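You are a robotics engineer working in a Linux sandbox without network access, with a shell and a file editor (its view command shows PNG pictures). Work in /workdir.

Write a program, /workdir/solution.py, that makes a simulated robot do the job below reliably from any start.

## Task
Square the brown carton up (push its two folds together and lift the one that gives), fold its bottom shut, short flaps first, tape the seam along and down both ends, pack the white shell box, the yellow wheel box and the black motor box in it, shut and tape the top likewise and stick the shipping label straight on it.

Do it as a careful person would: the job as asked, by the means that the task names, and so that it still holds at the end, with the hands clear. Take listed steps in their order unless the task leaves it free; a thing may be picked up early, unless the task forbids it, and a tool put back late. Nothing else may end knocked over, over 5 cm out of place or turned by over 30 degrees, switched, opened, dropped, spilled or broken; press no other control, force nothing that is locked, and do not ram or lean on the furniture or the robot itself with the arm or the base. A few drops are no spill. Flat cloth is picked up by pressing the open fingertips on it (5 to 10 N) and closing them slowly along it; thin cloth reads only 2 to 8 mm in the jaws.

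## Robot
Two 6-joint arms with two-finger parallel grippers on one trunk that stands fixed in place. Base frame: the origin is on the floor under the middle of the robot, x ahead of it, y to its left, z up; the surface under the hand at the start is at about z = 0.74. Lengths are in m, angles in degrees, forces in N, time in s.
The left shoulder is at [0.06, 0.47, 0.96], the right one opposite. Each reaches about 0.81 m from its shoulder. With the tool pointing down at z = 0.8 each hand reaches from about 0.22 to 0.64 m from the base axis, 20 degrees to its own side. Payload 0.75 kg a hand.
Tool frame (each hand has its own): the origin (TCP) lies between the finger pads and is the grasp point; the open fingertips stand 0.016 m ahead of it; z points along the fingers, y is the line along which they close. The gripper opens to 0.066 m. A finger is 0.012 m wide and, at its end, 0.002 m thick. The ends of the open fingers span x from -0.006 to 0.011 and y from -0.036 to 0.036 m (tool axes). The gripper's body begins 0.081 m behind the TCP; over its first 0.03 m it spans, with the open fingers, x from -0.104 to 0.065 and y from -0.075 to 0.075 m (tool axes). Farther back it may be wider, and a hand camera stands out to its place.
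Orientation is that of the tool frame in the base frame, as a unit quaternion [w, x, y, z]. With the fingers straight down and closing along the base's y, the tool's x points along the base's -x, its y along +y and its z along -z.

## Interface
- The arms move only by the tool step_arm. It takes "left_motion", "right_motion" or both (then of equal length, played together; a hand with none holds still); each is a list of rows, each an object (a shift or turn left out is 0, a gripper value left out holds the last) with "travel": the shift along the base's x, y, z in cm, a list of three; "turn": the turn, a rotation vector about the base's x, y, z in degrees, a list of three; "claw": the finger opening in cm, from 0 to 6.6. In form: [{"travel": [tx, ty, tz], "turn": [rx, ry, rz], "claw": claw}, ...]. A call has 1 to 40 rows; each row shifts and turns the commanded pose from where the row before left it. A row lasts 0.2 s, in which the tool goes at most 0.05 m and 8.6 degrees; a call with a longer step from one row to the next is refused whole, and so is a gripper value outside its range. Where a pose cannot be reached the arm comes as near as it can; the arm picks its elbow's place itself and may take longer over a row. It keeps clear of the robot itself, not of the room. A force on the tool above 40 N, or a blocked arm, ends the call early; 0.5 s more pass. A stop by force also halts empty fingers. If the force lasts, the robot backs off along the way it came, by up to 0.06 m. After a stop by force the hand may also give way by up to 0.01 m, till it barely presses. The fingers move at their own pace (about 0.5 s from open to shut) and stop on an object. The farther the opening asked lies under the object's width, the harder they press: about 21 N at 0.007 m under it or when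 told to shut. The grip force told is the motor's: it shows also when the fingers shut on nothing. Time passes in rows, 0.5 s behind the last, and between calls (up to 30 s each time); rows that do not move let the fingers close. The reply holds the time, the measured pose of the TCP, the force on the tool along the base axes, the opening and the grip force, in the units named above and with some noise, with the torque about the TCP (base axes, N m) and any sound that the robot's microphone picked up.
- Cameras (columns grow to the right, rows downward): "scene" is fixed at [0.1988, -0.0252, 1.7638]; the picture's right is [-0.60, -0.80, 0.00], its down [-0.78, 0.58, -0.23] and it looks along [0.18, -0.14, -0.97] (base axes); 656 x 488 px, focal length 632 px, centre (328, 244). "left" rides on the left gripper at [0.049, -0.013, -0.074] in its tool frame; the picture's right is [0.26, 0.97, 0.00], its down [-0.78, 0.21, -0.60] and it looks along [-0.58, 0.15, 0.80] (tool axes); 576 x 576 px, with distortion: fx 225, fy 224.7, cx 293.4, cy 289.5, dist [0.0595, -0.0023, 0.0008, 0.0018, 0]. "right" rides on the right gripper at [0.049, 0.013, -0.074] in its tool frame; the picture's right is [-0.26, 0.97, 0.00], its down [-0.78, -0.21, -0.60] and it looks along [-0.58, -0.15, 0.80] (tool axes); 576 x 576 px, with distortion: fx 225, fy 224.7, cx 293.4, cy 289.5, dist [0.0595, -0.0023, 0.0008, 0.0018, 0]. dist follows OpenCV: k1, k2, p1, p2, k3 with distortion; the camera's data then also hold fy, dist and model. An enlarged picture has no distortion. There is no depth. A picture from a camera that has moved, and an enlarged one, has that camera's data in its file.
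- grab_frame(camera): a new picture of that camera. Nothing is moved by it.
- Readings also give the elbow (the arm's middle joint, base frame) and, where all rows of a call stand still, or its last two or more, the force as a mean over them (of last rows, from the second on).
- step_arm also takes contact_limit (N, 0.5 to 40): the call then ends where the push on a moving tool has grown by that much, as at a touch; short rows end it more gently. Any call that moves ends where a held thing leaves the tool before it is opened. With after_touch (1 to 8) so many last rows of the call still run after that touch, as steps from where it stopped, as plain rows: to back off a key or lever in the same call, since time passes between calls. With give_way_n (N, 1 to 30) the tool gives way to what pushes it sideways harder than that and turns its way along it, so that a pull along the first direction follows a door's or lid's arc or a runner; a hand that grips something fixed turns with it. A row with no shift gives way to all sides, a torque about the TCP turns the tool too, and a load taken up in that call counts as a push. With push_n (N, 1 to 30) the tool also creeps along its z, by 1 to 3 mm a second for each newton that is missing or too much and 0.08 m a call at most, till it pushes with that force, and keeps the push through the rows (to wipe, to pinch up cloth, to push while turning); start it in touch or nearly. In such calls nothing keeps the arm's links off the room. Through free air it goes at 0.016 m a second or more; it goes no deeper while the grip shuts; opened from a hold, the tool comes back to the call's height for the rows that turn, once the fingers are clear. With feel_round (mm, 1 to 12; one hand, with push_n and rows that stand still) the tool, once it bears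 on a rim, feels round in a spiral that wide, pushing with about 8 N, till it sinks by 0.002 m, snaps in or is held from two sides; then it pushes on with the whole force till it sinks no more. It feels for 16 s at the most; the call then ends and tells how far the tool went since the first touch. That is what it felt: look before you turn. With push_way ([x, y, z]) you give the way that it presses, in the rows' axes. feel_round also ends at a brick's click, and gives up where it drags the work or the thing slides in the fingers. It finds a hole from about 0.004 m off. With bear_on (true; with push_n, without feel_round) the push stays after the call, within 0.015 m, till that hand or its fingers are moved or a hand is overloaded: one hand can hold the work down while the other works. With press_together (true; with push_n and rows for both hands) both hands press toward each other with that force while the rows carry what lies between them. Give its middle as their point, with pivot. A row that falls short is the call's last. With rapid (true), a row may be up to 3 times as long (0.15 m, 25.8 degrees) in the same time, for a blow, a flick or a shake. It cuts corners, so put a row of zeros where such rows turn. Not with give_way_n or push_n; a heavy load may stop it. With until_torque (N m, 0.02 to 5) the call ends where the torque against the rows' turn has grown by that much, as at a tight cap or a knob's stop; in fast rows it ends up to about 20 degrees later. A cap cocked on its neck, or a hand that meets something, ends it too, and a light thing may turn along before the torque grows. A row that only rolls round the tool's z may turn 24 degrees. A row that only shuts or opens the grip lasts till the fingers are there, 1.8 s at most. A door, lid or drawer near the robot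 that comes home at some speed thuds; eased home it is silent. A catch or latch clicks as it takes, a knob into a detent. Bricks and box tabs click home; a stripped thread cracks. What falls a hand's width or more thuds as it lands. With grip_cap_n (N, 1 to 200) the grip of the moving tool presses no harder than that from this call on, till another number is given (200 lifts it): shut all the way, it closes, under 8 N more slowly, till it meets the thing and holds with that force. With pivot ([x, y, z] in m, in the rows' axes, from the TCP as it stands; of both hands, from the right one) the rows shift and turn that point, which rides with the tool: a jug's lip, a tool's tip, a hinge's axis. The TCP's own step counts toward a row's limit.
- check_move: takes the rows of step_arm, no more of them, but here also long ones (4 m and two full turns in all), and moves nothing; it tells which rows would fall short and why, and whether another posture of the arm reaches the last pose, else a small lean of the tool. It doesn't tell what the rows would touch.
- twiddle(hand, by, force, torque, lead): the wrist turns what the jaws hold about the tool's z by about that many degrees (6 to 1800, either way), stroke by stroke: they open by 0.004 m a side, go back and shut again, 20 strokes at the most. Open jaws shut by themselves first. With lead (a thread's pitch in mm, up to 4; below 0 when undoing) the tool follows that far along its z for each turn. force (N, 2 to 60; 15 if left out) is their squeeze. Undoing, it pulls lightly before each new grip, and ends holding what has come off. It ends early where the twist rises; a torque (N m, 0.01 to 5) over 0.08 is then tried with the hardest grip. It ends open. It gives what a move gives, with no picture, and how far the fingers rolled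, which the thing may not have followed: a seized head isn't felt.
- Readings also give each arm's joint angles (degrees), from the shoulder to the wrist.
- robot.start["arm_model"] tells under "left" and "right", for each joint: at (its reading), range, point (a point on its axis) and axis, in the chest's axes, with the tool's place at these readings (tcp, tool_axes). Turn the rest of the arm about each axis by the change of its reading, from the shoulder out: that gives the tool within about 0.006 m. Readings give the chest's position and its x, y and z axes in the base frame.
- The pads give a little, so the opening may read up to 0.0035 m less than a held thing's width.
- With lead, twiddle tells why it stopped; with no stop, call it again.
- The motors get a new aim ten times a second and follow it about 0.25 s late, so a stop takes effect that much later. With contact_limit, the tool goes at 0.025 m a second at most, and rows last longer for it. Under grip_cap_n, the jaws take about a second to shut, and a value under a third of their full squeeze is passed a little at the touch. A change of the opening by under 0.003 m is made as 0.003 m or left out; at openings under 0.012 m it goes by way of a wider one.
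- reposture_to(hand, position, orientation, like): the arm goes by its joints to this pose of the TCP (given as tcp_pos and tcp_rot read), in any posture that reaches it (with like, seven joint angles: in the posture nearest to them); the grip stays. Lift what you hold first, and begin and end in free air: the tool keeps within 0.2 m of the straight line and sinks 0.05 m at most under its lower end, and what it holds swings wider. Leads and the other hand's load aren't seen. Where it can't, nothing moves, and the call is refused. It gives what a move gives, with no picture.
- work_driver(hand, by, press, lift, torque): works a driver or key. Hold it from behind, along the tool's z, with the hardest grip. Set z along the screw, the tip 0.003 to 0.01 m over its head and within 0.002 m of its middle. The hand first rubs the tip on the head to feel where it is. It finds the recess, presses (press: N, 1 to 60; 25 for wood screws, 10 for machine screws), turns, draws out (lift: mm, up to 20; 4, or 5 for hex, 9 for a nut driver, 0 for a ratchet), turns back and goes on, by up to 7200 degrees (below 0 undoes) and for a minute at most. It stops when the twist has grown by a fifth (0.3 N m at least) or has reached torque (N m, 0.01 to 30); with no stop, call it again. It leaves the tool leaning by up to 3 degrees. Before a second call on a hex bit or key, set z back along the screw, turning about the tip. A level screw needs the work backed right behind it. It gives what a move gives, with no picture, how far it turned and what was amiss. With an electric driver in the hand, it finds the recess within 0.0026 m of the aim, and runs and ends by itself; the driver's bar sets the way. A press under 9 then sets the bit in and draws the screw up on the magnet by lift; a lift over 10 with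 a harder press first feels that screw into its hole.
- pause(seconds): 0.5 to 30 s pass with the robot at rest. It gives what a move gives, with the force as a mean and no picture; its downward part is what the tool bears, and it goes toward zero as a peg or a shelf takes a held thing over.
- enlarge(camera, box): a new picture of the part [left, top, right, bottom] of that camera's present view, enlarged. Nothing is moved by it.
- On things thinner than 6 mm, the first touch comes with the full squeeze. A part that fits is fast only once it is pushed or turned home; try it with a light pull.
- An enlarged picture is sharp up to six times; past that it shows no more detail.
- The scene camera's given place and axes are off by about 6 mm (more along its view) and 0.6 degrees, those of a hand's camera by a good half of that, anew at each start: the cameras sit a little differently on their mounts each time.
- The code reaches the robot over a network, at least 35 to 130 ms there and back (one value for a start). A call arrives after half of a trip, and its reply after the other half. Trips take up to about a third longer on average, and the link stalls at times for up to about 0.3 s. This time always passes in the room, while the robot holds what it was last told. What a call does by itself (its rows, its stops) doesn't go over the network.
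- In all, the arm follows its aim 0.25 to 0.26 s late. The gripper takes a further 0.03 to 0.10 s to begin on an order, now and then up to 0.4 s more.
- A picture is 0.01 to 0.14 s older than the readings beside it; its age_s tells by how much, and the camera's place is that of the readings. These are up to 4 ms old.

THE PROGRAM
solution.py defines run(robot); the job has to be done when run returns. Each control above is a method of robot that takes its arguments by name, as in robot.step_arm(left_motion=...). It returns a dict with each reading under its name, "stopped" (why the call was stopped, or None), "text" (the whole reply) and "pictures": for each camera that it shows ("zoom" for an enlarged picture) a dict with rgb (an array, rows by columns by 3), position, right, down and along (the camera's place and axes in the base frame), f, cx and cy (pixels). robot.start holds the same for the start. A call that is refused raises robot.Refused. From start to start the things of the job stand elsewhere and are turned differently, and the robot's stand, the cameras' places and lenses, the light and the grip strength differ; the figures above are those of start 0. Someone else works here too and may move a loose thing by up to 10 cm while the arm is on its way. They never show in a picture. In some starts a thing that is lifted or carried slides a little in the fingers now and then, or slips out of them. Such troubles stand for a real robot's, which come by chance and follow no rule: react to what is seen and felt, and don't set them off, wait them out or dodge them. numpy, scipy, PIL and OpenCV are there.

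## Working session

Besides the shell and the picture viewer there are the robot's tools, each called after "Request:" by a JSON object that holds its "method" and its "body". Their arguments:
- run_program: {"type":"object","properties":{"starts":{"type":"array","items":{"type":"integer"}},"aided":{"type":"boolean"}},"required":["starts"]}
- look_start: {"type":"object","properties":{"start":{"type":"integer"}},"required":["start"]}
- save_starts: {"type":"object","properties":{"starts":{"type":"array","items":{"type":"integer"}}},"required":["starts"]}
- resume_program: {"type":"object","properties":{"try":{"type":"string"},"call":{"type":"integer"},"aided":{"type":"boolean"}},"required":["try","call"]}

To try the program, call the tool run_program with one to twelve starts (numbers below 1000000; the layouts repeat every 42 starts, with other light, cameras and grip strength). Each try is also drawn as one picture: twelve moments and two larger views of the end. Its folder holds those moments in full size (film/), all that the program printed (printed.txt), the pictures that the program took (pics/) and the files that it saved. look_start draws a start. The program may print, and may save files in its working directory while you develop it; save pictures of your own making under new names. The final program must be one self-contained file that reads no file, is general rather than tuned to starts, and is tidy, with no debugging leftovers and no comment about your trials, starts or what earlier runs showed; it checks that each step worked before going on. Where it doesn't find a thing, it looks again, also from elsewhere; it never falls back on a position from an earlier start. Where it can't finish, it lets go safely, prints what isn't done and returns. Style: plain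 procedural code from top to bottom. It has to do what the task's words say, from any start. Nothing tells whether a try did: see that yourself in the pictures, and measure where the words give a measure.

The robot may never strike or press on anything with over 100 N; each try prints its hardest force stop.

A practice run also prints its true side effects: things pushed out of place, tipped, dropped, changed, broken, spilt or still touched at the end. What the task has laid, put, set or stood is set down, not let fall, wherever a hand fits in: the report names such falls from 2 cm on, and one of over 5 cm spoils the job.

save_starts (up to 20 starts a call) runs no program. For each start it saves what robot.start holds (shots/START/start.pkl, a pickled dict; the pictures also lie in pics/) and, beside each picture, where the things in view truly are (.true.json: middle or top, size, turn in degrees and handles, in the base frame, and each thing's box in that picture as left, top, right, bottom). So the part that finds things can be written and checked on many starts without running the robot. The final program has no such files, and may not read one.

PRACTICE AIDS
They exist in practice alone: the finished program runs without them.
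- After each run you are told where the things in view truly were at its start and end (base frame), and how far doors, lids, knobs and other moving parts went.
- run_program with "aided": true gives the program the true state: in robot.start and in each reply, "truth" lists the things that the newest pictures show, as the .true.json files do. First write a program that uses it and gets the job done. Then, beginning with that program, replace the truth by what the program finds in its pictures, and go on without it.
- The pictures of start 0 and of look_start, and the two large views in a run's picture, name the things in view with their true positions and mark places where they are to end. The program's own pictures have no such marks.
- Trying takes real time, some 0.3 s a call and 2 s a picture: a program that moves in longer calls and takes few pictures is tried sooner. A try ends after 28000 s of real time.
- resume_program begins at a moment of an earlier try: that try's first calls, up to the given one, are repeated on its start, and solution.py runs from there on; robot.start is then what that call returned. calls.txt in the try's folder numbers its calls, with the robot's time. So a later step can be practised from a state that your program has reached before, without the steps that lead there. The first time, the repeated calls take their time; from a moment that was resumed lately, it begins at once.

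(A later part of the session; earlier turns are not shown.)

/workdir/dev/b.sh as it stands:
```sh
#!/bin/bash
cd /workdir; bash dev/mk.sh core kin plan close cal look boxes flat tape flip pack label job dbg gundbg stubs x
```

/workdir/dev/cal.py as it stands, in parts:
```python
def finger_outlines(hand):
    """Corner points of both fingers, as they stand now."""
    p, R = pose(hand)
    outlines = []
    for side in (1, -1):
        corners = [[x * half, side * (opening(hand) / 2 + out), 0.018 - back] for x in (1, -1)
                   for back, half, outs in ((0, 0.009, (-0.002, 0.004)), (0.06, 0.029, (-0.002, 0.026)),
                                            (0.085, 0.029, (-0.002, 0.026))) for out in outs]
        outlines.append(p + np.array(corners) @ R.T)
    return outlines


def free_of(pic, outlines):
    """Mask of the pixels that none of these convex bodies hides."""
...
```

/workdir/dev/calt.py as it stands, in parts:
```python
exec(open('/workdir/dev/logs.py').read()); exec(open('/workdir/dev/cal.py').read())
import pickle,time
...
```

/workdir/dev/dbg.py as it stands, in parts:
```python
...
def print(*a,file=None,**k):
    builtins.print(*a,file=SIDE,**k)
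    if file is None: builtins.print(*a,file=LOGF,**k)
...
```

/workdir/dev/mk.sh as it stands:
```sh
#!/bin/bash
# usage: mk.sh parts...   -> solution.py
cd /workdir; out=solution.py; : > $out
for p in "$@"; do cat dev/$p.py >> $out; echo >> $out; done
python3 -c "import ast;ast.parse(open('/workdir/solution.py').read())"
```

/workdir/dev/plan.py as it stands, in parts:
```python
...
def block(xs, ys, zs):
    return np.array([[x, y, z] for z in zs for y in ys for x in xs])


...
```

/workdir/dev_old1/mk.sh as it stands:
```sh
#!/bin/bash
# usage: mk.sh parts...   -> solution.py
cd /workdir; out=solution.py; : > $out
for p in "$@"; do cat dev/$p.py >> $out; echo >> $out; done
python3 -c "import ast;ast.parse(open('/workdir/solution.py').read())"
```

View /workdir/dev/out/a.png

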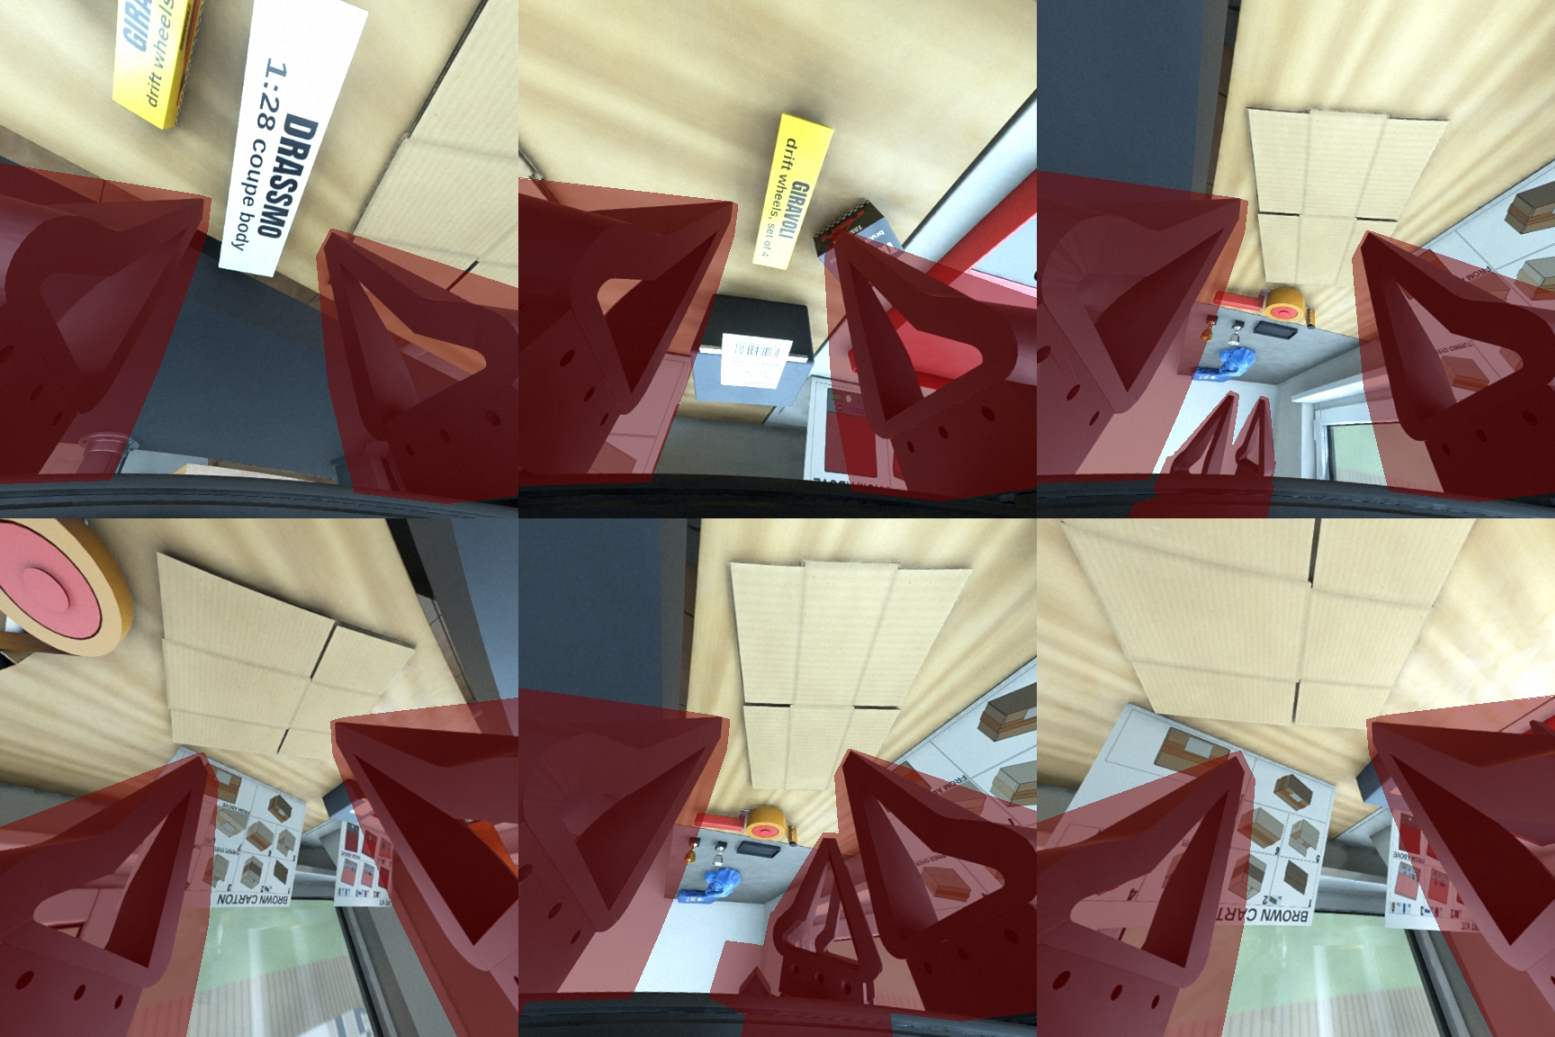

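```bash
cd /workdir && python3 - <<'E'
s=open('dev/cal.py').read()
s=s.replace('''    return outlines


def free_of''','''    return outlines + [p + block((-0.02, 0.02), (-0.08, 0.08), (-0.07, -0.066)) @ R.T]


def free_of''').replace("Corner points of both fingers, as they stand now.","Corner points of both fingers, as they stand now, and of their rail.")
open('dev/cal.py','w').write(s)
E
for f in runs/097*/cal_*.pkl; do cp $f dev/out/calcache/$(basename $f | sed s/cal_//); done; bash dev/b.sh
```

```text
(no output)
```

Request:
{"method": "run_program", "body": {"starts": [0,32,5,16,28,19], "aided": true}}

```text
start 0: the program ran to its end; ended at 318 s after 184 calls; force stops 0; side effects: sold shell is still touched; sold wheels is still touched; sold motor is still touched; picture: runs/098_start0/film.png
truly, at the start (base frame, m): brown carton middle [0.361, -0.189, 0.742], turned -67.0 degrees; white shell box middle [0.282, 0.018, 0.774], turned -160.0 degrees; brown carton inside top [0.32, -0.206, 0.818], turned -67.0 degrees; yellow wheel box middle [0.316, 0.117, 0.755], turned 4.0 degrees; black motor box middle [0.331, 0.189, 0.758], turned -32.0 degrees; shipping label middle [0.459, 0.133, 0.815], turned -82.0 degrees; label feeder middle [0.496, 0.138, 0.777], turned -82.0 degrees; brown carton left top flap middle [0.426, -0.123, 0.748], turned to 0.0 degrees (shut 90.0, open 0.0); brown carton back wall middle [0.42, -0.327, 0.751], turned to 178.0 degrees (shut 90.0, open 0.0); brown carton left wall middle [0.348, -0.156, 0.748], turned to 2.0 degrees (shut 90.0, open 0.0); brown carton back top flap middle [0.502, -0.292, 0.751], turned to 0.0 degrees (shut 90.0, open 0.0); brown carton back bottom flap middle [0.338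, -0.361, 0.751], turned to 0.0 degrees (shut 90.0, open 0.0); brown carton front top flap middle [0.443, -0.154, 0.742], turned to 0.0 degrees (shut 90.0, open 0.0); brown carton left bottom flap middle [0.269, -0.19, 0.748], turned to 0.0 degrees (shut 90.0, open 0.0); red tape gun middle [0.389, -0.549, 0.769], turned 7.0 degrees; brown carton front bottom flap middle [0.28, -0.223, 0.742], turned to 0.0 degrees (shut 90.0, open 0.0)
truly, at the end (base frame, m): brown carton middle [0.365, -0.128, 0.742], turned -67.0 degrees; white shell box middle [-0.08, 0.01, 0.867], turned -90.0 degrees; brown carton inside top [0.324, -0.145, 0.818], turned -67.0 degrees; yellow wheel box middle [0.013, -0.012, 0.848], turned -90.0 degrees; black motor box middle [0.095, -0.004, 0.851], turned -91.0 degrees; shipping label middle [0.459, 0.133, 0.815], turned -82.0 degrees; brown carton left wall middle [0.351, -0.096, 0.748], turned to 2.0 degrees (shut 90.0, open 0.0); brown carton left bottom flap middle [0.273, -0.128, 0.748], turned to 0.0 degrees (shut 90.0, open 0.0); brown carton back bottom flap middle [0.341, -0.301, 0.751], turned to 0.0 degrees (shut 90.0, open 0.0); brown carton left top flap middle [0.43, -0.063, 0.748], turned to 0.0 degrees (shut 90.0, open 0.0); brown carton front bottom flap middle [0.283, -0.162, 0.742], turned to 0.2 degrees (shut 90.0, open 0.0); brown carton front top flap middle [0.447, -0.094, 0.742], turned to 0.1 degrees (shut 90.0, open 0.0); brown carton back wall middle [0.423, -0.266, 0.751], turned to 178.0 degrees (shut 90.0, open 0.0); brown carton back top flap middle [0.505, -0.232, 0.751], turned to 0.0 degrees (shut 90.0, open 0.0); label feeder middle [0.496, 0.138, 0.777], turned -82.0 degrees; red tape gun middle [0.389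, -0.549, 0.769], turned 7.0 degrees
truly, parts that move: brown carton left top flap turns from 90 (shut) to 0 (open) degrees: 0 at the start, 0 to 0 on the way, 0 at the end; brown carton back wall turns from 90 (shut) to 0 (open) degrees: 178 at the start, 178 to 178 on the way, 178 at the end; brown carton left wall turns from 90 (shut) to 0 (open) degrees: 2 at the start, 2 to 2 on the way, 2 at the end; brown carton back top flap turns from 90 (shut) to 0 (open) degrees: 0 at the start, 0 to 0 on the way, 0 at the end; brown carton back bottom flap turns from 90 (shut) to 0 (open) degrees: 0 at the start, 0 to 0 on the way, 0 at the end; brown carton front top flap turns from 90 (shut) to 0 (open) degrees: 0 at the start, 0 to 0.1 on the way, 0.1 at the end; brown carton left bottom flap turns from 90 (shut) to 0 (open) degrees: 0 at the start, 0 to 0 on the way, 0 at the end; brown carton front bottom flap turns from 90 (shut) to 0 (open) degrees: 0 at the start, 0 to 0.2 on the way, 0.2 at the end
   lying 0.389 -0.197 0.746 brg -67.3 th 2.0 tilt 0.1 [nan  0.  0.  0.]
TROUBLE in square the carton doesn't stay square
## END call 184

start 32: the program ran to its end; ended at 266 s after 160 calls; force stops 0; side effects: sold shell is still touched; sold wheels is still touched; sold motor is still touched; picture: runs/098_start32/film.png
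truly, at the start (base frame, m): brown carton middle [0.424, -0.041, 0.742], turned -67.0 degrees; white shell box middle [0.557, 0.174, 0.774], turned 21.0 degrees; brown carton inside top [0.383, -0.058, 0.818], turned -67.0 degrees; yellow wheel box middle [0.348, 0.156, 0.755], turned 122.0 degrees; black motor box middle [0.368, 0.301, 0.758], turned -63.0 degrees; shipping label middle [0.509, 0.303, 0.815], turned -84.0 degrees; brown carton left bottom flap middle [0.332, -0.041, 0.748], turned to 0.0 degrees (shut 90.0, open 0.0); brown carton front bottom flap middle [0.342, -0.075, 0.742], turned to 0.0 degrees (shut 90.0, open 0.0); brown carton left wall middle [0.41, -0.008, 0.748], turned to 2.0 degrees (shut 90.0, open 0.0); brown carton back bottom flap middle [0.4, -0.213, 0.751], turned to 0.0 degrees (shut 90.0, open 0.0); brown carton back wall middle [0.482, -0.179, 0.751], turned to 178.0 degrees (shut 90.0, open 0.0); brown carton left top flap middle [0.488, 0.025, 0.748], turned to 0.0 degrees (shut 90.0, open 0.0); brown carton front top flap middle [0.506, -0.006, 0.742], turned to 0.0 degrees (shut 90.0, open 0.0); brown carton back top flap middle [0.564, -0.145, 0.751], turned to 0.0 degrees (shut 90.0, open 0.0); label feeder middle [0.547, 0.307, 0.777], turned -84.0 degrees; red tape gun middle [0.489, -0.399, 0.769], turned 7.0 degrees
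truly, at the end (base frame, m): brown carton middle [0.369, 0.019, 0.742], turned -67.0 degrees; white shell box middle [-0.076, -0.002, 0.867], turned -90.0 degrees; brown carton inside top [0.328, 0.002, 0.818], turned -67.0 degrees; yellow wheel box middle [0.019, -0.002, 0.848], turned 90.0 degrees; black motor box middle [0.102, -0.003, 0.851], turned -89.0 degrees; shipping label middle [0.509, 0.303, 0.815], turned -84.0 degrees; brown carton back bottom flap middle [0.345, -0.153, 0.751], turned to 0.0 degrees (shut 90.0, open 0.0); brown carton left wall middle [0.355, 0.052, 0.748], turned to 2.0 degrees (shut 90.0, open 0.0); brown carton back wall middle [0.427, -0.119, 0.751], turned to 178.0 degrees (shut 90.0, open 0.0); brown carton left top flap middle [0.434, 0.084, 0.748], turned to 0.0 degrees (shut 90.0, open 0.0); brown carton left bottom flap middle [0.277, 0.019, 0.748], turned to 0.0 degrees (shut 90.0, open 0.0); brown carton front top flap middle [0.451, 0.054, 0.742], turned to 0.1 degrees (shut 90.0, open 0.0); brown carton front bottom flap middle [0.287, -0.015, 0.742], turned to 0.1 degrees (shut 90.0, open 0.0); brown carton back top flap middle [0.509, -0.085, 0.751], turned to 0.0 degrees (shut 90.0, open 0.0); red tape gun middle [0.489, -0.399, 0.769], turned 7.0 degrees; label feeder middle [0.547, 0.307, 0.777], turned -84.0 degrees
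truly, parts that move: brown carton left bottom flap turns from 90 (shut) to 0 (open) degrees: 0 at the start, 0 to 0 on the way, 0 at the end; brown carton front bottom flap turns from 90 (shut) to 0 (open) degrees: 0 at the start, 0 to 0.1 on the way, 0.1 at the end; brown carton left wall turns from 90 (shut) to 0 (open) degrees: 2 at the start, 2 to 2 on the way, 2 at the end; brown carton back bottom flap turns from 90 (shut) to 0 (open) degrees: 0 at the start, 0 to 0 on the way, 0 at the end; brown carton back wall turns from 90 (shut) to 0 (open) degrees: 178 at the start, 178 to 178 on the way, 178 at the end; brown carton left top flap turns from 90 (shut) to 0 (open) degrees: 0 at the start, 0 to 0 on the way, 0 at the end; brown carton front top flap turns from 90 (shut) to 0 (open) degrees: 0 at the start, 0 to 0.1 on the way, 0.1 at the end; brown carton back top flap turns from 90 (shut) to 0 (open) degrees: 0 at the start, 0 to 0 on the way, 0 at the end
   lying 0.393 -0.050 0.746 brg -67.3 th 2.0 tilt 0.1 [nan  0.  0.  0.]
TROUBLE in square the carton doesn't stay square
## END call 160

start 5: the program ran to its end; ended at 285 s after 160 calls; force stops 0; side effects: sold shell is still touched; sold wheels is still touched; sold motor is still touched; picture: runs/098_start5/film.png
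truly, at the start (base frame, m): brown carton middle [0.451, -0.072, 0.742], turned -71.0 degrees; white shell box middle [0.386, 0.126, 0.774], turned -28.0 degrees; brown carton inside top [0.408, -0.086, 0.818], turned -71.0 degrees; yellow wheel box middle [0.476, 0.252, 0.755], turned 143.0 degrees; black motor box middle [0.359, 0.292, 0.758], turned 179.0 degrees; shipping label middle [0.587, 0.213, 0.815], turned -89.0 degrees; brown carton left bottom flap middle [0.359, -0.066, 0.748], turned to 0.0 degrees (shut 90.0, open 0.0); brown carton front bottom flap middle [0.366, -0.1, 0.742], turned to 0.0 degrees (shut 90.0, open 0.0); brown carton left wall middle [0.439, -0.038, 0.748], turned to 2.0 degrees (shut 90.0, open 0.0); brown carton back bottom flap middle [0.414, -0.242, 0.751], turned to 0.0 degrees (shut 90.0, open 0.0); brown carton left top flap middle [0.52, -0.011, 0.748], turned to 0.0 degrees (shut 90.0, open 0.0); brown carton front top flap middle [0.535, -0.043, 0.742], turned to 0.0 degrees (shut 90.0, open 0.0); brown carton back wall middle [0.499, -0.214, 0.751], turned to 178.0 degrees (shut 90.0, open 0.0); brown carton back top flap middle [0.583, -0.185, 0.751], turned to 0.0 degrees (shut 90.0, open 0.0); label feeder middle [0.625, 0.214, 0.777], turned -89.0 degrees; red tote middle [0.475, 0.52, 0.754], turned -90.0 degrees
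truly, at the end (base frame, m): brown carton middle [0.378, -0.029, 0.742], turned -72.0 degrees; white shell box middle [-0.076, -0.006, 0.867], turned -90.0 degrees; brown carton inside top [0.335, -0.043, 0.818], turned -72.0 degrees; yellow wheel box middle [0.017, -0.01, 0.848], turned 91.0 degrees; black motor box middle [0.1, 0.013, 0.851], turned -90.0 degrees; shipping label middle [0.587, 0.213, 0.815], turned -89.0 degrees; brown carton back bottom flap middle [0.339, -0.199, 0.751], turned to 0.0 degrees (shut 90.0, open 0.0); brown carton left wall middle [0.367, 0.004, 0.748], turned to 2.0 degrees (shut 90.0, open 0.0); brown carton back wall middle [0.424, -0.172, 0.751], turned to 178.0 degrees (shut 90.0, open 0.0); brown carton left bottom flap middle [0.286, -0.022, 0.748], turned to 0.0 degrees (shut 90.0, open 0.0); brown carton left top flap middle [0.448, 0.03, 0.748], turned to 0.0 degrees (shut 90.0, open 0.0); brown carton front bottom flap middle [0.293, -0.057, 0.742], turned to 0.1 degrees (shut 90.0, open 0.0); brown carton front top flap middle [0.462, -0.002, 0.742], turned to 0.0 degrees (shut 90.0, open 0.0); brown carton back top flap middle [0.508, -0.145, 0.751], turned to 0.0 degrees (shut 90.0, open 0.0); red tape gun middle [0.489, -0.449, 0.769], turned 7.0 degrees; label feeder middle [0.625, 0.214, 0.777], turned -89.0 degrees
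truly, parts that move: brown carton left bottom flap turns from 90 (shut) to 0 (open) degrees: 0 at the start, 0 to 0 on the way, 0 at the end; brown carton front bottom flap turns from 90 (shut) to 0 (open) degrees: 0 at the start, 0 to 0.1 on the way, 0.1 at the end; brown carton left wall turns from 90 (shut) to 0 (open) degrees: 2 at the start, 2 to 2 on the way, 2 at the end; brown carton back bottom flap turns from 90 (shut) to 0 (open) degrees: 0 at the start, 0 to 0 on the way, 0 at the end; brown carton left top flap turns from 90 (shut) to 0 (open) degrees: 0 at the start, 0 to 0 on the way, 0 at the end; brown carton front top flap turns from 90 (shut) to 0 (open) degrees: 0 at the start, 0 to 0 on the way, 0 at the end; brown carton back wall turns from 90 (shut) to 0 (open) degrees: 178 at the start, 178 to 178 on the way, 178 at the end; brown carton back top flap turns from 90 (shut) to 0 (open) degrees: 0 at the start, 0 to 0 on the way, 0 at the end
   lying 0.396 -0.101 0.746 brg -72.1 th 2.0 tilt 0.1 [nan  0.  0.  0.]
TROUBLE in square the carton doesn't stay square
## END call 160

start 16: the program ran to its end; ended at 300 s after 165 calls; force stops 0; side effects: sold shell is still touched; sold wheels is still touched; sold motor is still touched; picture: runs/098_start16/film.png
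truly, at the start (base frame, m): brown carton middle [0.345, -0.249, 0.742], turned -65.0 degrees; white shell box middle [0.482, -0.036, 0.774], turned -12.0 degrees; brown carton inside top [0.304, -0.268, 0.818], turned -65.0 degrees; yellow wheel box middle [0.308, 0.053, 0.755], turned -8.0 degrees; black motor box middle [0.375, 0.129, 0.758], turned 121.0 degrees; shipping label middle [0.469, 0.096, 0.815], turned -89.0 degrees; brown carton back wall middle [0.407, -0.386, 0.751], turned to 178.0 degrees (shut 90.0, open 0.0); label feeder middle [0.507, 0.096, 0.777], turned -89.0 degrees; brown carton back bottom flap middle [0.326, -0.423, 0.751], turned to 0.0 degrees (shut 90.0, open 0.0); brown carton left top flap middle [0.407, -0.182, 0.748], turned to 0.0 degrees (shut 90.0, open 0.0); brown carton back top flap middle [0.488, -0.349, 0.751], turned to 0.0 degrees (shut 90.0, open 0.0); brown carton left wall middle [0.33, -0.218, 0.748], turned to 2.0 degrees (shut 90.0, open 0.0); brown carton front top flap middle [0.425, -0.212, 0.742], turned to 0.0 degrees (shut 90.0, open 0.0); red tape gun middle [0.439, -0.599, 0.769], turned 7.0 degrees; brown carton front bottom flap middle [0.264, -0.287, 0.742], turned to 0.0 degrees (shut 90.0, open 0.0); brown carton left bottom flap middle [0.253, -0.253, 0.748], turned to 0.0 degrees (shut 90.0, open 0.0)
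truly, at the end (base frame, m): brown carton middle [0.347, -0.133, 0.742], turned -66.0 degrees; white shell box middle [-0.083, 0.011, 0.867], turned 89.0 degrees; brown carton inside top [0.307, -0.151, 0.818], turned -66.0 degrees; yellow wheel box middle [0.02, -0.011, 0.848], turned -90.0 degrees; black motor box middle [0.097, -0.008, 0.851], turned 91.0 degrees; shipping label middle [0.469, 0.096, 0.815], turned -89.0 degrees; brown carton left wall middle [0.333, -0.101, 0.748], turned to 2.0 degrees (shut 90.0, open 0.0); brown carton left top flap middle [0.41, -0.066, 0.748], turned to 0.0 degrees (shut 90.0, open 0.0); brown carton back bottom flap middle [0.329, -0.306, 0.751], turned to 0.0 degrees (shut 90.0, open 0.0); brown carton left bottom flap middle [0.255, -0.136, 0.748], turned to 0.0 degrees (shut 90.0, open 0.0); brown carton front top flap middle [0.428, -0.096, 0.742], turned to 0.2 degrees (shut 90.0, open 0.0); brown carton back wall middle [0.409, -0.269, 0.751], turned to 178.0 degrees (shut 90.0, open 0.0); brown carton front bottom flap middle [0.266, -0.17, 0.742], turned to 0.1 degrees (shut 90.0, open 0.0); brown carton back top flap middle [0.49, -0.232, 0.751], turned to 0.0 degrees (shut 90.0, open 0.0); label feeder middle [0.507, 0.096, 0.777], turned -89.0 degrees; red tape gun middle [0.439, -0.599, 0.769], turned 7.0 degrees
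truly, parts that move: brown carton back wall turns from 90 (shut) to 0 (open) degrees: 178 at the start, 178 to 178 on the way, 178 at the end; brown carton back bottom flap turns from 90 (shut) to 0 (open) degrees: 0 at the start, 0 to 0 on the way, 0 at the end; brown carton left top flap turns from 90 (shut) to 0 (open) degrees: 0 at the start, 0 to 0 on the way, 0 at the end; brown carton back top flap turns from 90 (shut) to 0 (open) degrees: 0 at the start, 0 to 0 on the way, 0 at the end; brown carton left wall turns from 90 (shut) to 0 (open) degrees: 2 at the start, 2 to 2 on the way, 2 at the end; brown carton front top flap turns from 90 (shut) to 0 (open) degrees: 0 at the start, 0 to 0.2 on the way, 0.2 at the end; brown carton front bottom flap turns from 90 (shut) to 0 (open) degrees: 0 at the start, 0 to 0.1 on the way, 0.1 at the end; brown carton left bottom flap turns from 90 (shut) to 0 (open) degrees: 0 at the start, 0 to 0 on the way, 0 at the end
   lying 0.373 -0.201 0.746 brg -65.5 th 2.0 tilt 0.1 [nan  0.  0.  0.]
TROUBLE in square the carton doesn't stay square
## END call 165

start 28: the program ran to its end; ended at 492 s after 305 calls; force stops 0; side effects: sold shell is still touched; sold wheels is still touched; sold motor is still touched; picture: runs/098_start28/film.png
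truly, at the start (base frame, m): brown carton middle [0.369, -0.048, 0.742], turned -104.0 degrees; white shell box middle [0.295, 0.129, 0.774], turned 0.0 degrees; brown carton inside top [0.326, -0.037, 0.818], turned -104.0 degrees; yellow wheel box middle [0.288, 0.208, 0.755], turned -178.0 degrees; black motor box middle [0.516, 0.085, 0.758], turned -5.0 degrees; shipping label middle [0.483, 0.262, 0.815], turned -95.0 degrees; brown carton left wall middle [0.377, -0.014, 0.748], turned to 2.0 degrees (shut 90.0, open 0.0); brown carton back wall middle [0.332, -0.193, 0.751], turned to 178.0 degrees (shut 90.0, open 0.0); brown carton front bottom flap middle [0.283, -0.026, 0.742], turned to 0.0 degrees (shut 90.0, open 0.0); brown carton left bottom flap middle [0.295, 0.007, 0.748], turned to 0.0 degrees (shut 90.0, open 0.0); brown carton back bottom flap middle [0.245, -0.171, 0.751], turned to 0.0 degrees (shut 90.0, open 0.0); brown carton front top flap middle [0.455, -0.07, 0.742], turned to 0.0 degrees (shut 90.0, open 0.0); brown carton left top flap middle [0.46, -0.035, 0.748], turned to 0.0 degrees (shut 90.0, open 0.0); brown carton back top flap middle [0.418, -0.215, 0.751], turned to 0.0 degrees (shut 90.0, open 0.0); label feeder middle [0.521, 0.259, 0.777], turned -95.0 degrees; carton leaflet middle [0.709, -0.016, 0.873], turned -91.0 degrees
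truly, at the end (base frame, m): brown carton middle [0.494, -0.034, 0.776], turned 121.0 degrees; white shell box middle [-0.074, -0.005, 0.867], turned -90.0 degrees; brown carton inside top [0.567, 0.01, 0.801], turned 121.0 degrees; yellow wheel box middle [0.022, 0.001, 0.848], turned -90.0 degrees; black motor box middle [0.131, -0.012, 0.854], turned -91.0 degrees; shipping label middle [0.483, 0.263, 0.815], turned -96.0 degrees; brown carton front top flap middle [0.439, -0.067, 0.838], turned to 0.9 degrees (shut 90.0, open 0.0); brown carton right top flap middle [0.429, 0.057, 0.89], turned to -1.0 degrees (shut 90.0, open 0.0); brown carton back top flap middle [0.53, -0.014, 0.948], turned to 1.3 degrees (shut 90.0, open 0.0); brown carton left top flap middle [0.544, -0.134, 0.891], turned to 1.2 degrees (shut 90.0, open 0.0); brown carton right wall middle [0.482, 0.088, 0.832], turned to 90.5 degrees (shut 90.0, open 0.0); brown carton back wall middle [0.586, 0.019, 0.887], turned to 89.5 degrees (shut 90.0, open 0.0); brown carton left wall middle [0.597, -0.104, 0.832], turned to 90.5 degrees (shut 90.0, open 0.0); brown carton front bottom flap middle [0.547, -0.002, 0.769], turned to 90.3 degrees (shut 90.0, open 0.0); brown carton right bottom flap middle [0.53, 0.073, 0.799], turned to 89.9 degrees (shut 90.0, open 0.0); brown carton back bottom flap middle [0.594, 0.024, 0.824], turned to 90.0 degrees (shut 90.0, open 0.0)
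truly, parts that move: brown carton left wall turns from 90 (shut) to 0 (open) degrees: 2 at the start, 2 to 135 on the way, 90.5 at the end; brown carton back wall turns from 90 (shut) to 0 (open) degrees: 178 at the start, 45 to 178 on the way, 89.5 at the end; brown carton front bottom flap turns from 90 (shut) to 0 (open) degrees: 0 at the start, -0.4 to 90.3 on the way, 90.3 at the end; brown carton left bottom flap turns from 90 (shut) to 0 (open) degrees: 0 at the start, 0 to 104 on the way, 89.9 at the end; brown carton back bottom flap turns from 90 (shut) to 0 (open) degrees: 0 at the start, -8.9 to 90.4 on the way, 90 at the end; brown carton front top flap turns from 90 (shut) to 0 (open) degrees: 0 at the start, 0 to 3.8 on the way, 0.9 at the end; brown carton left top flap turns from 90 (shut) to 0 (open) degrees: 0 at the start, 0 to 1.4 on the way, 1.2 at the end; brown carton back top flap turns from 90 (shut) to 0 (open) degrees: 0 at the start, -1.2 to 4 on the way, 1.3 at the end
   lying 0.535 -0.008 0.831 brg -58.9 th 89.5 tilt 43.8 [ 1. -1.  1.  1.]
TROUBLE in turn the carton slipped
## END call 305

start 19: the program ran to its end; ended at 355 s after 187 calls; force stops 5, the hardest at 58 N; side effects: sold shell is still touched; sold wheels is still touched; sold motor is still touched; picture: runs/098_start19/film.png
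truly, at the start (base frame, m): brown carton middle [0.42, -0.207, 0.742], turned -97.0 degrees; white shell box middle [0.414, -0.018, 0.774], turned -8.0 degrees; brown carton inside top [0.376, -0.202, 0.818], turned -97.0 degrees; yellow wheel box middle [0.259, -0.031, 0.755], turned 23.0 degrees; black motor box middle [0.329, 0.097, 0.758], turned -133.0 degrees; shipping label middle [0.473, 0.102, 0.815], turned -83.0 degrees; label feeder middle [0.511, 0.107, 0.777], turned -83.0 degrees; brown carton left bottom flap middle [0.34, -0.162, 0.748], turned to 0.0 degrees (shut 90.0, open 0.0); brown carton left wall middle [0.424, -0.172, 0.748], turned to 2.0 degrees (shut 90.0, open 0.0); brown carton back wall middle [0.403, -0.356, 0.751], turned to 178.0 degrees (shut 90.0, open 0.0); brown carton back bottom flap middle [0.315, -0.346, 0.751], turned to 0.0 degrees (shut 90.0, open 0.0); brown carton front bottom flap middle [0.332, -0.197, 0.742], turned to 0.0 degrees (shut 90.0, open 0.0); brown carton back top flap middle [0.491, -0.366, 0.751], turned to 0.0 degrees (shut 90.0, open 0.0); red tote middle [0.375, 0.37, 0.754], turned -90.0 degrees; brown carton left top flap middle [0.509, -0.181, 0.748], turned to 0.0 degrees (shut 90.0, open 0.0); brown carton front top flap middle [0.508, -0.217, 0.742], turned to 0.0 degrees (shut 90.0, open 0.0)
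truly, at the end (base frame, m): brown carton middle [0.412, -0.114, 0.742], turned -98.0 degrees; white shell box middle [-0.07, 0.001, 0.867], turned 90.0 degrees; brown carton inside top [0.368, -0.108, 0.818], turned -98.0 degrees; yellow wheel box middle [0.025, -0.002, 0.848], turned -89.0 degrees; black motor box middle [0.107, 0.001, 0.851], turned -90.0 degrees; shipping label middle [0.473, 0.102, 0.815], turned -83.0 degrees; brown carton left bottom flap middle [0.332, -0.068, 0.748], turned to 0.0 degrees (shut 90.0, open 0.0); brown carton left wall middle [0.416, -0.08, 0.748], turned to 2.0 degrees (shut 90.0, open 0.0); brown carton front bottom flap middle [0.324, -0.103, 0.742], turned to 0.1 degrees (shut 90.0, open 0.0); brown carton back wall middle [0.392, -0.263, 0.751], turned to 178.0 degrees (shut 90.0, open 0.0); brown carton back bottom flap middle [0.304, -0.251, 0.751], turned to 0.0 degrees (shut 90.0, open 0.0); brown carton left top flap middle [0.501, -0.091, 0.748], turned to 0.0 degrees (shut 90.0, open 0.0); brown carton back top flap middle [0.48, -0.275, 0.751], turned to 0.0 degrees (shut 90.0, open 0.0); brown carton right top flap middle [0.471, -0.309, 0.744], turned to -0.0 degrees (shut 90.0, open 0.0); brown carton front top flap middle [0.5, -0.126, 0.742], turned to 0.1 degrees (shut 90.0, open 0.0); label feeder middle [0.511, 0.107, 0.777], turned -83.0 degrees
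truly, parts that move: brown carton left bottom flap turns from 90 (shut) to 0 (open) degrees: 0 at the start, 0 to 0 on the way, 0 at the end; brown carton left wall turns from 90 (shut) to 0 (open) degrees: 2 at the start, 2 to 2 on the way, 2 at the end; brown carton back wall turns from 90 (shut) to 0 (open) degrees: 178 at the start, 178 to 178 on the way, 178 at the end; brown carton back bottom flap turns from 90 (shut) to 0 (open) degrees: 0 at the start, 0 to 0 on the way, 0 at the end; brown carton front bottom flap turns from 90 (shut) to 0 (open) degrees: 0 at the start, 0 to 0.1 on the way, 0.1 at the end; brown carton back top flap turns from 90 (shut) to 0 (open) degrees: 0 at the start, 0 to 0 on the way, 0 at the end; brown carton left top flap turns from 90 (shut) to 0 (open) degrees: 0 at the start, 0 to 0 on the way, 0 at the end; brown carton front top flap turns from 90 (shut) to 0 (open) degrees: 0 at the start, 0 to 0.1 on the way, 0.1 at the end
   lying 0.396 -0.189 0.746 brg -97.9 th 2.0 tilt 0.1 [nan  0.  0.  0.]
TROUBLE in square the carton doesn't stay square
## END call 187
```

```bash
cd /workdir; for f in runs/098*/cal_*.pkl; do cp $f dev/out/calcache/$(basename $f | sed s/cal_//); done; cat runs/098_start0/log.txt | cut -c1-150; cat runs/098_start28/log.txt | cut -c1-150; grep '!!' runs/098_start19/log.txt | cut -c1-170; cat dev/logs.py
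```

```text
survey ['white', 'yellow', 'black', 'feeder', 'gun', 'label']
## MARK bearings call 43 t=63.8
   box white is off by [-0.01  0.01  0.  ]
   box yellow is off by [-0.04  -0.055  0.   ]
   box yellow is off by [-0.012 -0.012 -0.   ]
## MARK clear call 98 t=150.2
   lying 0.386 -0.258 0.746 brg -67.0 th 2.0 tilt 0.1 [nan  0.  0.  0.]
   lying 0.389 -0.197 0.746 brg -67.3 th 2.0 tilt 0.1 [nan  0.  0.  0.]
  !! call 120 left hand out of reach, approached as far as the arm can: row 1 (row 1: joint 6 at its end (1 is at the shoulder); short by 0.009 m and 
  !! call 130 left hand out of reach, approached as far as the arm can: row 1 (row 1: the arm can't take that pose from this posture; short by 0.03 m 
   lying 0.389 -0.197 0.746 brg -67.3 th 2.0 tilt 0.1 [nan  0.  0.  0.]
  !! call 140 left hand out of reach, approached as far as the arm can: row 1 (row 1: joint 6 at its end (1 is at the shoulder); short by 0.012 m and 
  !! call 141 left hand out of reach, approached as far as the arm can: row 3 (row 3: joint 6 at its end (1 is at the shoulder); short by 0.013 m and 
  !! call 146 left hand out of reach, approached as far as the arm can: row 13 (row 13: joint 6 at its end (1 is at the shoulder); short by 0.004 m an
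   lying 0.389 -0.197 0.746 brg -67.3 th 2.0 tilt 0.1 [nan  0.  0.  0.]
  !! call 153 left hand out of reach, approached as far as the arm can: row 1 (row 1: joint 6 at its end (1 is at the shoulder); short by 0.009 m and 
  !! call 154 left hand out of reach, approached as far as the arm can: row 3 (row 3: joint 6 at its end (1 is at the shoulder); short by 0.011 m and 
  !! call 156 left hand out of reach, approached as far as the arm can: row 13 (row 13: joint 6 at its end (1 is at the shoulder); short by 0.004 m an
   lying 0.389 -0.197 0.746 brg -67.3 th 2.0 tilt 0.1 [nan  0.  0.  0.]
  !! call 164 left hand out of reach, approached as far as the arm can: row 1 (row 1: joint 6 at its end (1 is at the shoulder); short by 0.004 m and 
  !! call 165 left hand out of reach, approached as far as the arm can: row 2 (row 2: joint 6 at its end (1 is at the shoulder); short by 0.012 m and 
  !! call 175 left hand out of reach, approached as far as the arm can: row 1 (row 1: the arm can't take that pose from this posture; short by 0.032 m
   lying 0.389 -0.197 0.746 brg -67.3 th 2.0 tilt 0.1 [nan  0.  0.  0.]
TROUBLE in square the carton doesn't stay square
## END call 184
survey ['white', 'yellow', 'black', 'feeder', 'gun', 'label']
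## MARK bearings call 41 t=66.3
## MARK clear call 88 t=141.6
   lying 0.345 -0.120 0.746 brg -104.5 th 2.0 tilt 0.1 [nan  0.  0.  0.]
   lying 0.364 -0.054 0.819 brg -104.8 th 92.4 tilt 0.0 [ 0. -0.  0.  0.]
## MARK square call 110 t=193.4
   stand 0.376 -0.165 0.866 brg -45.9 th 77.9 tilt 0.0 [-0.  0.  0. -7.]
## MARK stand call 130 t=230.4
   stand 0.373 -0.165 0.866 brg -45.9 th 88.4 tilt 0.1 [56. 55. -0. -7.]
   stand 0.372 -0.165 0.866 brg -43.5 th 91.2 tilt 0.3 [86. 90. 55. 21.]
   stand 0.374 -0.162 0.866 brg -43.1 th 90.6 tilt 0.3 [90. 90. 30. 90.]
   stand 0.371 -0.165 0.866 brg -43.2 th 90.6 tilt 0.2 [90. 90. 89. 90.]
## MARK shut call 197 t=315.9
   gun [ 0.384 -0.449  0.769] 7.0
  !! call 226 heard: rip
  !! call 231 heard: rip
  !! call 232 heard: rip
  !! call 234 heard: rip
  !! call 236 heard: rip
  !! call 239 heard: rip
  !! call 241 heard: rip
  !! call 243 heard: rip
  !! call 245 heard: rip
  !! call 248 heard: rip
  !! call 258 heard: rip
## MARK down call 260 t=395.5
  !! call 263 heard: snap
   gun [ 0.382 -0.45   0.769] 9.0
   stand 0.372 -0.165 0.866 brg -43.2 th 90.5 tilt 0.4 [90. 90. 90. 90.]
## MARK tape call 281 t=441.4
   lying 0.535 -0.008 0.831 brg -58.9 th 89.5 tilt 43.8 [ 1. -1.  1.  1.]
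TROUBLE in turn the carton slipped
## END call 305
  !! call 103 stopped in row 1 (left hand): the force on the tool passed its limit at 58 N (the readings are from after the stop); the commanded pose is now the measured 
  !! call 104 stopped in row 6 (left hand): the force on the tool passed its limit at 41 N (the readings are from after the stop); the commanded pose is now the measured 
  !! call 126 stopped in row 3 (left hand): the force on the tool passed its limit at 44 N (the readings are from after the stop); the commanded pose is now the measured 
  !! call 148 stopped in row 3 (left hand): the force on the tool passed its limit at 45 N (the readings are from after the stop); the commanded pose is now the measured 
  !! call 169 stopped in row 3 (left hand): the force on the tool passed its limit at 48 N (the readings are from after the stop); the commanded pose is now the measured 
import re,glob,json
exec(open('/workdir/dev/geo.py').read())
def parse(run):
    d=glob.glob('/workdir/runs/%s*'%run)[0]; out=[]
    for blk in open(d+'/texts.txt').read().split('--- ')[1:]:
        L=blk.splitlines(); n,name=L[0].split(); r={'n':int(n),'name':name,'odd':[]}
        for l in L[1:]:
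            if ': ' in l:
                k,v=l.split(': ',1)
                try: r[k]=json.loads(v)
                except Exception: r['odd'].append(l)
        if 't' in r: out.append(r)
    return out
def jac(hand,q):
    p,R=arm_pose(hand,q); Jm=np.zeros((6,6))
    for j in range(6):
        d=np.zeros(6); d[j]=1e-3; p2,R2=arm_pose(hand,q+d)
        Jm[:,j]=np.r_[p2-p,np.radians(rotvec(R2@R.T))]/math.radians(1e-3)
    return Jm
def q6(r,h): return np.array(r[h+'_joint angles'])[[0,1,3,4,5,6]]
def tau(r,h): return jac(h,q6(r,h)).T@np.r_[r[h+'_ft_force'],r[h+'_torque']]
```

```bash
cd /workdir && ls runs/098_start28/film; sed -n '281,296p' runs/098_start28/calls.txt | tr '\n' ';'; cat > dev/rd.py <<'E'
import sys,json,glob,numpy as np
d=glob.glob('/workdir/runs/%s'%sys.argv[1])[0]; a,b=int(sys.argv[2]),int(sys.argv[3]); hs=sys.argv[4] if len(sys.argv)>4 else "lr"
for blk in open(d+'/texts.txt').read().split('--- ')[1:]:
    L=blk.splitlines(); n,name=L[0].split(); r={}
    if not a<=int(n)<=b or name in("grab_frame","enlarge"): continue
    for l in L[1:]:
        if ': ' in l:
            k,v=l.split(': ',1)
            try: r[k]=json.loads(v)
            except Exception: pass
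    print(n,"t=%.1f"%r['t']," | ".join("%s %s F%s o%.3f q%s"%(h[0],np.round(np.array(r[h+'_tcp_pos'])*1000).astype(int),np.round(r[h+'_ft_force']).astype(int),r[h+'_opening'],np.round(r[h+'_joint angles'][4:]).astype(int)) for h in("left","right") if h[0] in hs))
E
python3 dev/rd.py 098_start28 281 296
```

```text
00_0s.png
01_22s.png
02_66s.png
03_88s.png
04_110s.png
05_137s.png
06_164s.png
07_221s.png
08_273s.png
09_338s.png
10_420s.png
11_492s.png
281 441.6 s grab_frame;282 449.8 s step_arm;283 450.6 s step_arm;284 451.4 s step_arm;285 453.6 s step_arm;286 455.0 s step_arm;287 458.2 s step_arm;288 462.3 s step_arm;289 464.3 s step_arm;290 471.9 s step_arm;291 472.7 s step_arm;292 472.8 s grab_frame;293 472.9 s grab_frame;294 477.2 s step_arm;295 478.0 s step_arm;296 482.4 s step_arm;282 t=449.8 l [229 -89 900] F[ 0 -1  2] o0.000 q[-45  33 -18] | r [ 455 -306  901] F[4 1 2] o0.000 q[ 32  96 140]
283 t=450.6 l [229 -89 896] F[ 1 -2  2] o0.000 q[-46  33 -17] | r [ 455 -306  897] F[0 0 2] o0.000 q[ 32  95 140]
284 t=451.4 l [229 -89 895] F[ 0 -2  3] o0.000 q[-46  33 -17] | r [ 455 -306  896] F[ 4  0 -1] o0.000 q[ 32  96 140]
285 t=453.6 l [ 243 -102  876] F[-2  7  2] o0.000 q[-47  31 -17] | r [ 441 -293  877] F[8 0 0] o0.000 q[ 33  91 139]
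286 t=455.0 l [ 251 -110  880] F[-10  13   0] o0.000 q[-45  32 -20] | r [ 432 -287  875] F[14 -8  0] o0.000 q[ 34  90 140]
287 t=458.2 l [271 -87 929] F[-4 -3 -4] o0.000 q[-37  35 -31] | r [ 452 -264  939] F[-4 -8 -1] o0.000 q[ 36  99 148]
288 t=462.3 l [316 -12 877] F[-6  7  6] o0.000 q[-45   7 -36] | r [ 456 -222  876] F[ 8 -9  4] o0.000 q[ 41  82 152]
289 t=464.3 l [296  16 968] F[ 1  0 -4] o0.000 q[-16  20 -65] | r [ 469 -244  972] F[ 1  0 -4] o0.000 q[ 39  96 160]
290 t=471.9 l [ 341    0 1081] F[-6  9 -6] o0.066 q[  8  80 -14] | r [ 342 -232 1071] F[6 4 3] o0.066 q[ 11  74 -32]
291 t=472.7 l [ 340   -3 1077] F[-3  7 -3] o0.066 q[  8  79 -13] | r [ 341 -229 1071] F[-5 -4 -4] o0.066 q[ 11  74 -31]
294 t=477.2 l [ 300  415 1101] F[ 4 -2  3] o0.066 q[ 1 87 12] | r [ 342 -228 1072] F[-2 -3 -2] o0.066 q[ 10  74 -31]
295 t=478.0 l [ 302  411 1101] F[-3  2 -4] o0.066 q[ 1 88 13] | r [ 342 -228 1072] F[-2 -2 -3] o0.066 q[ 10  74 -31]
296 t=482.4 l [ 302  411 1102] F[-2  0 -3] o0.066 q[ 1 88 13] | r [394 -93 944] F[0 2 2] o0.060 q[-88  46  26]
```

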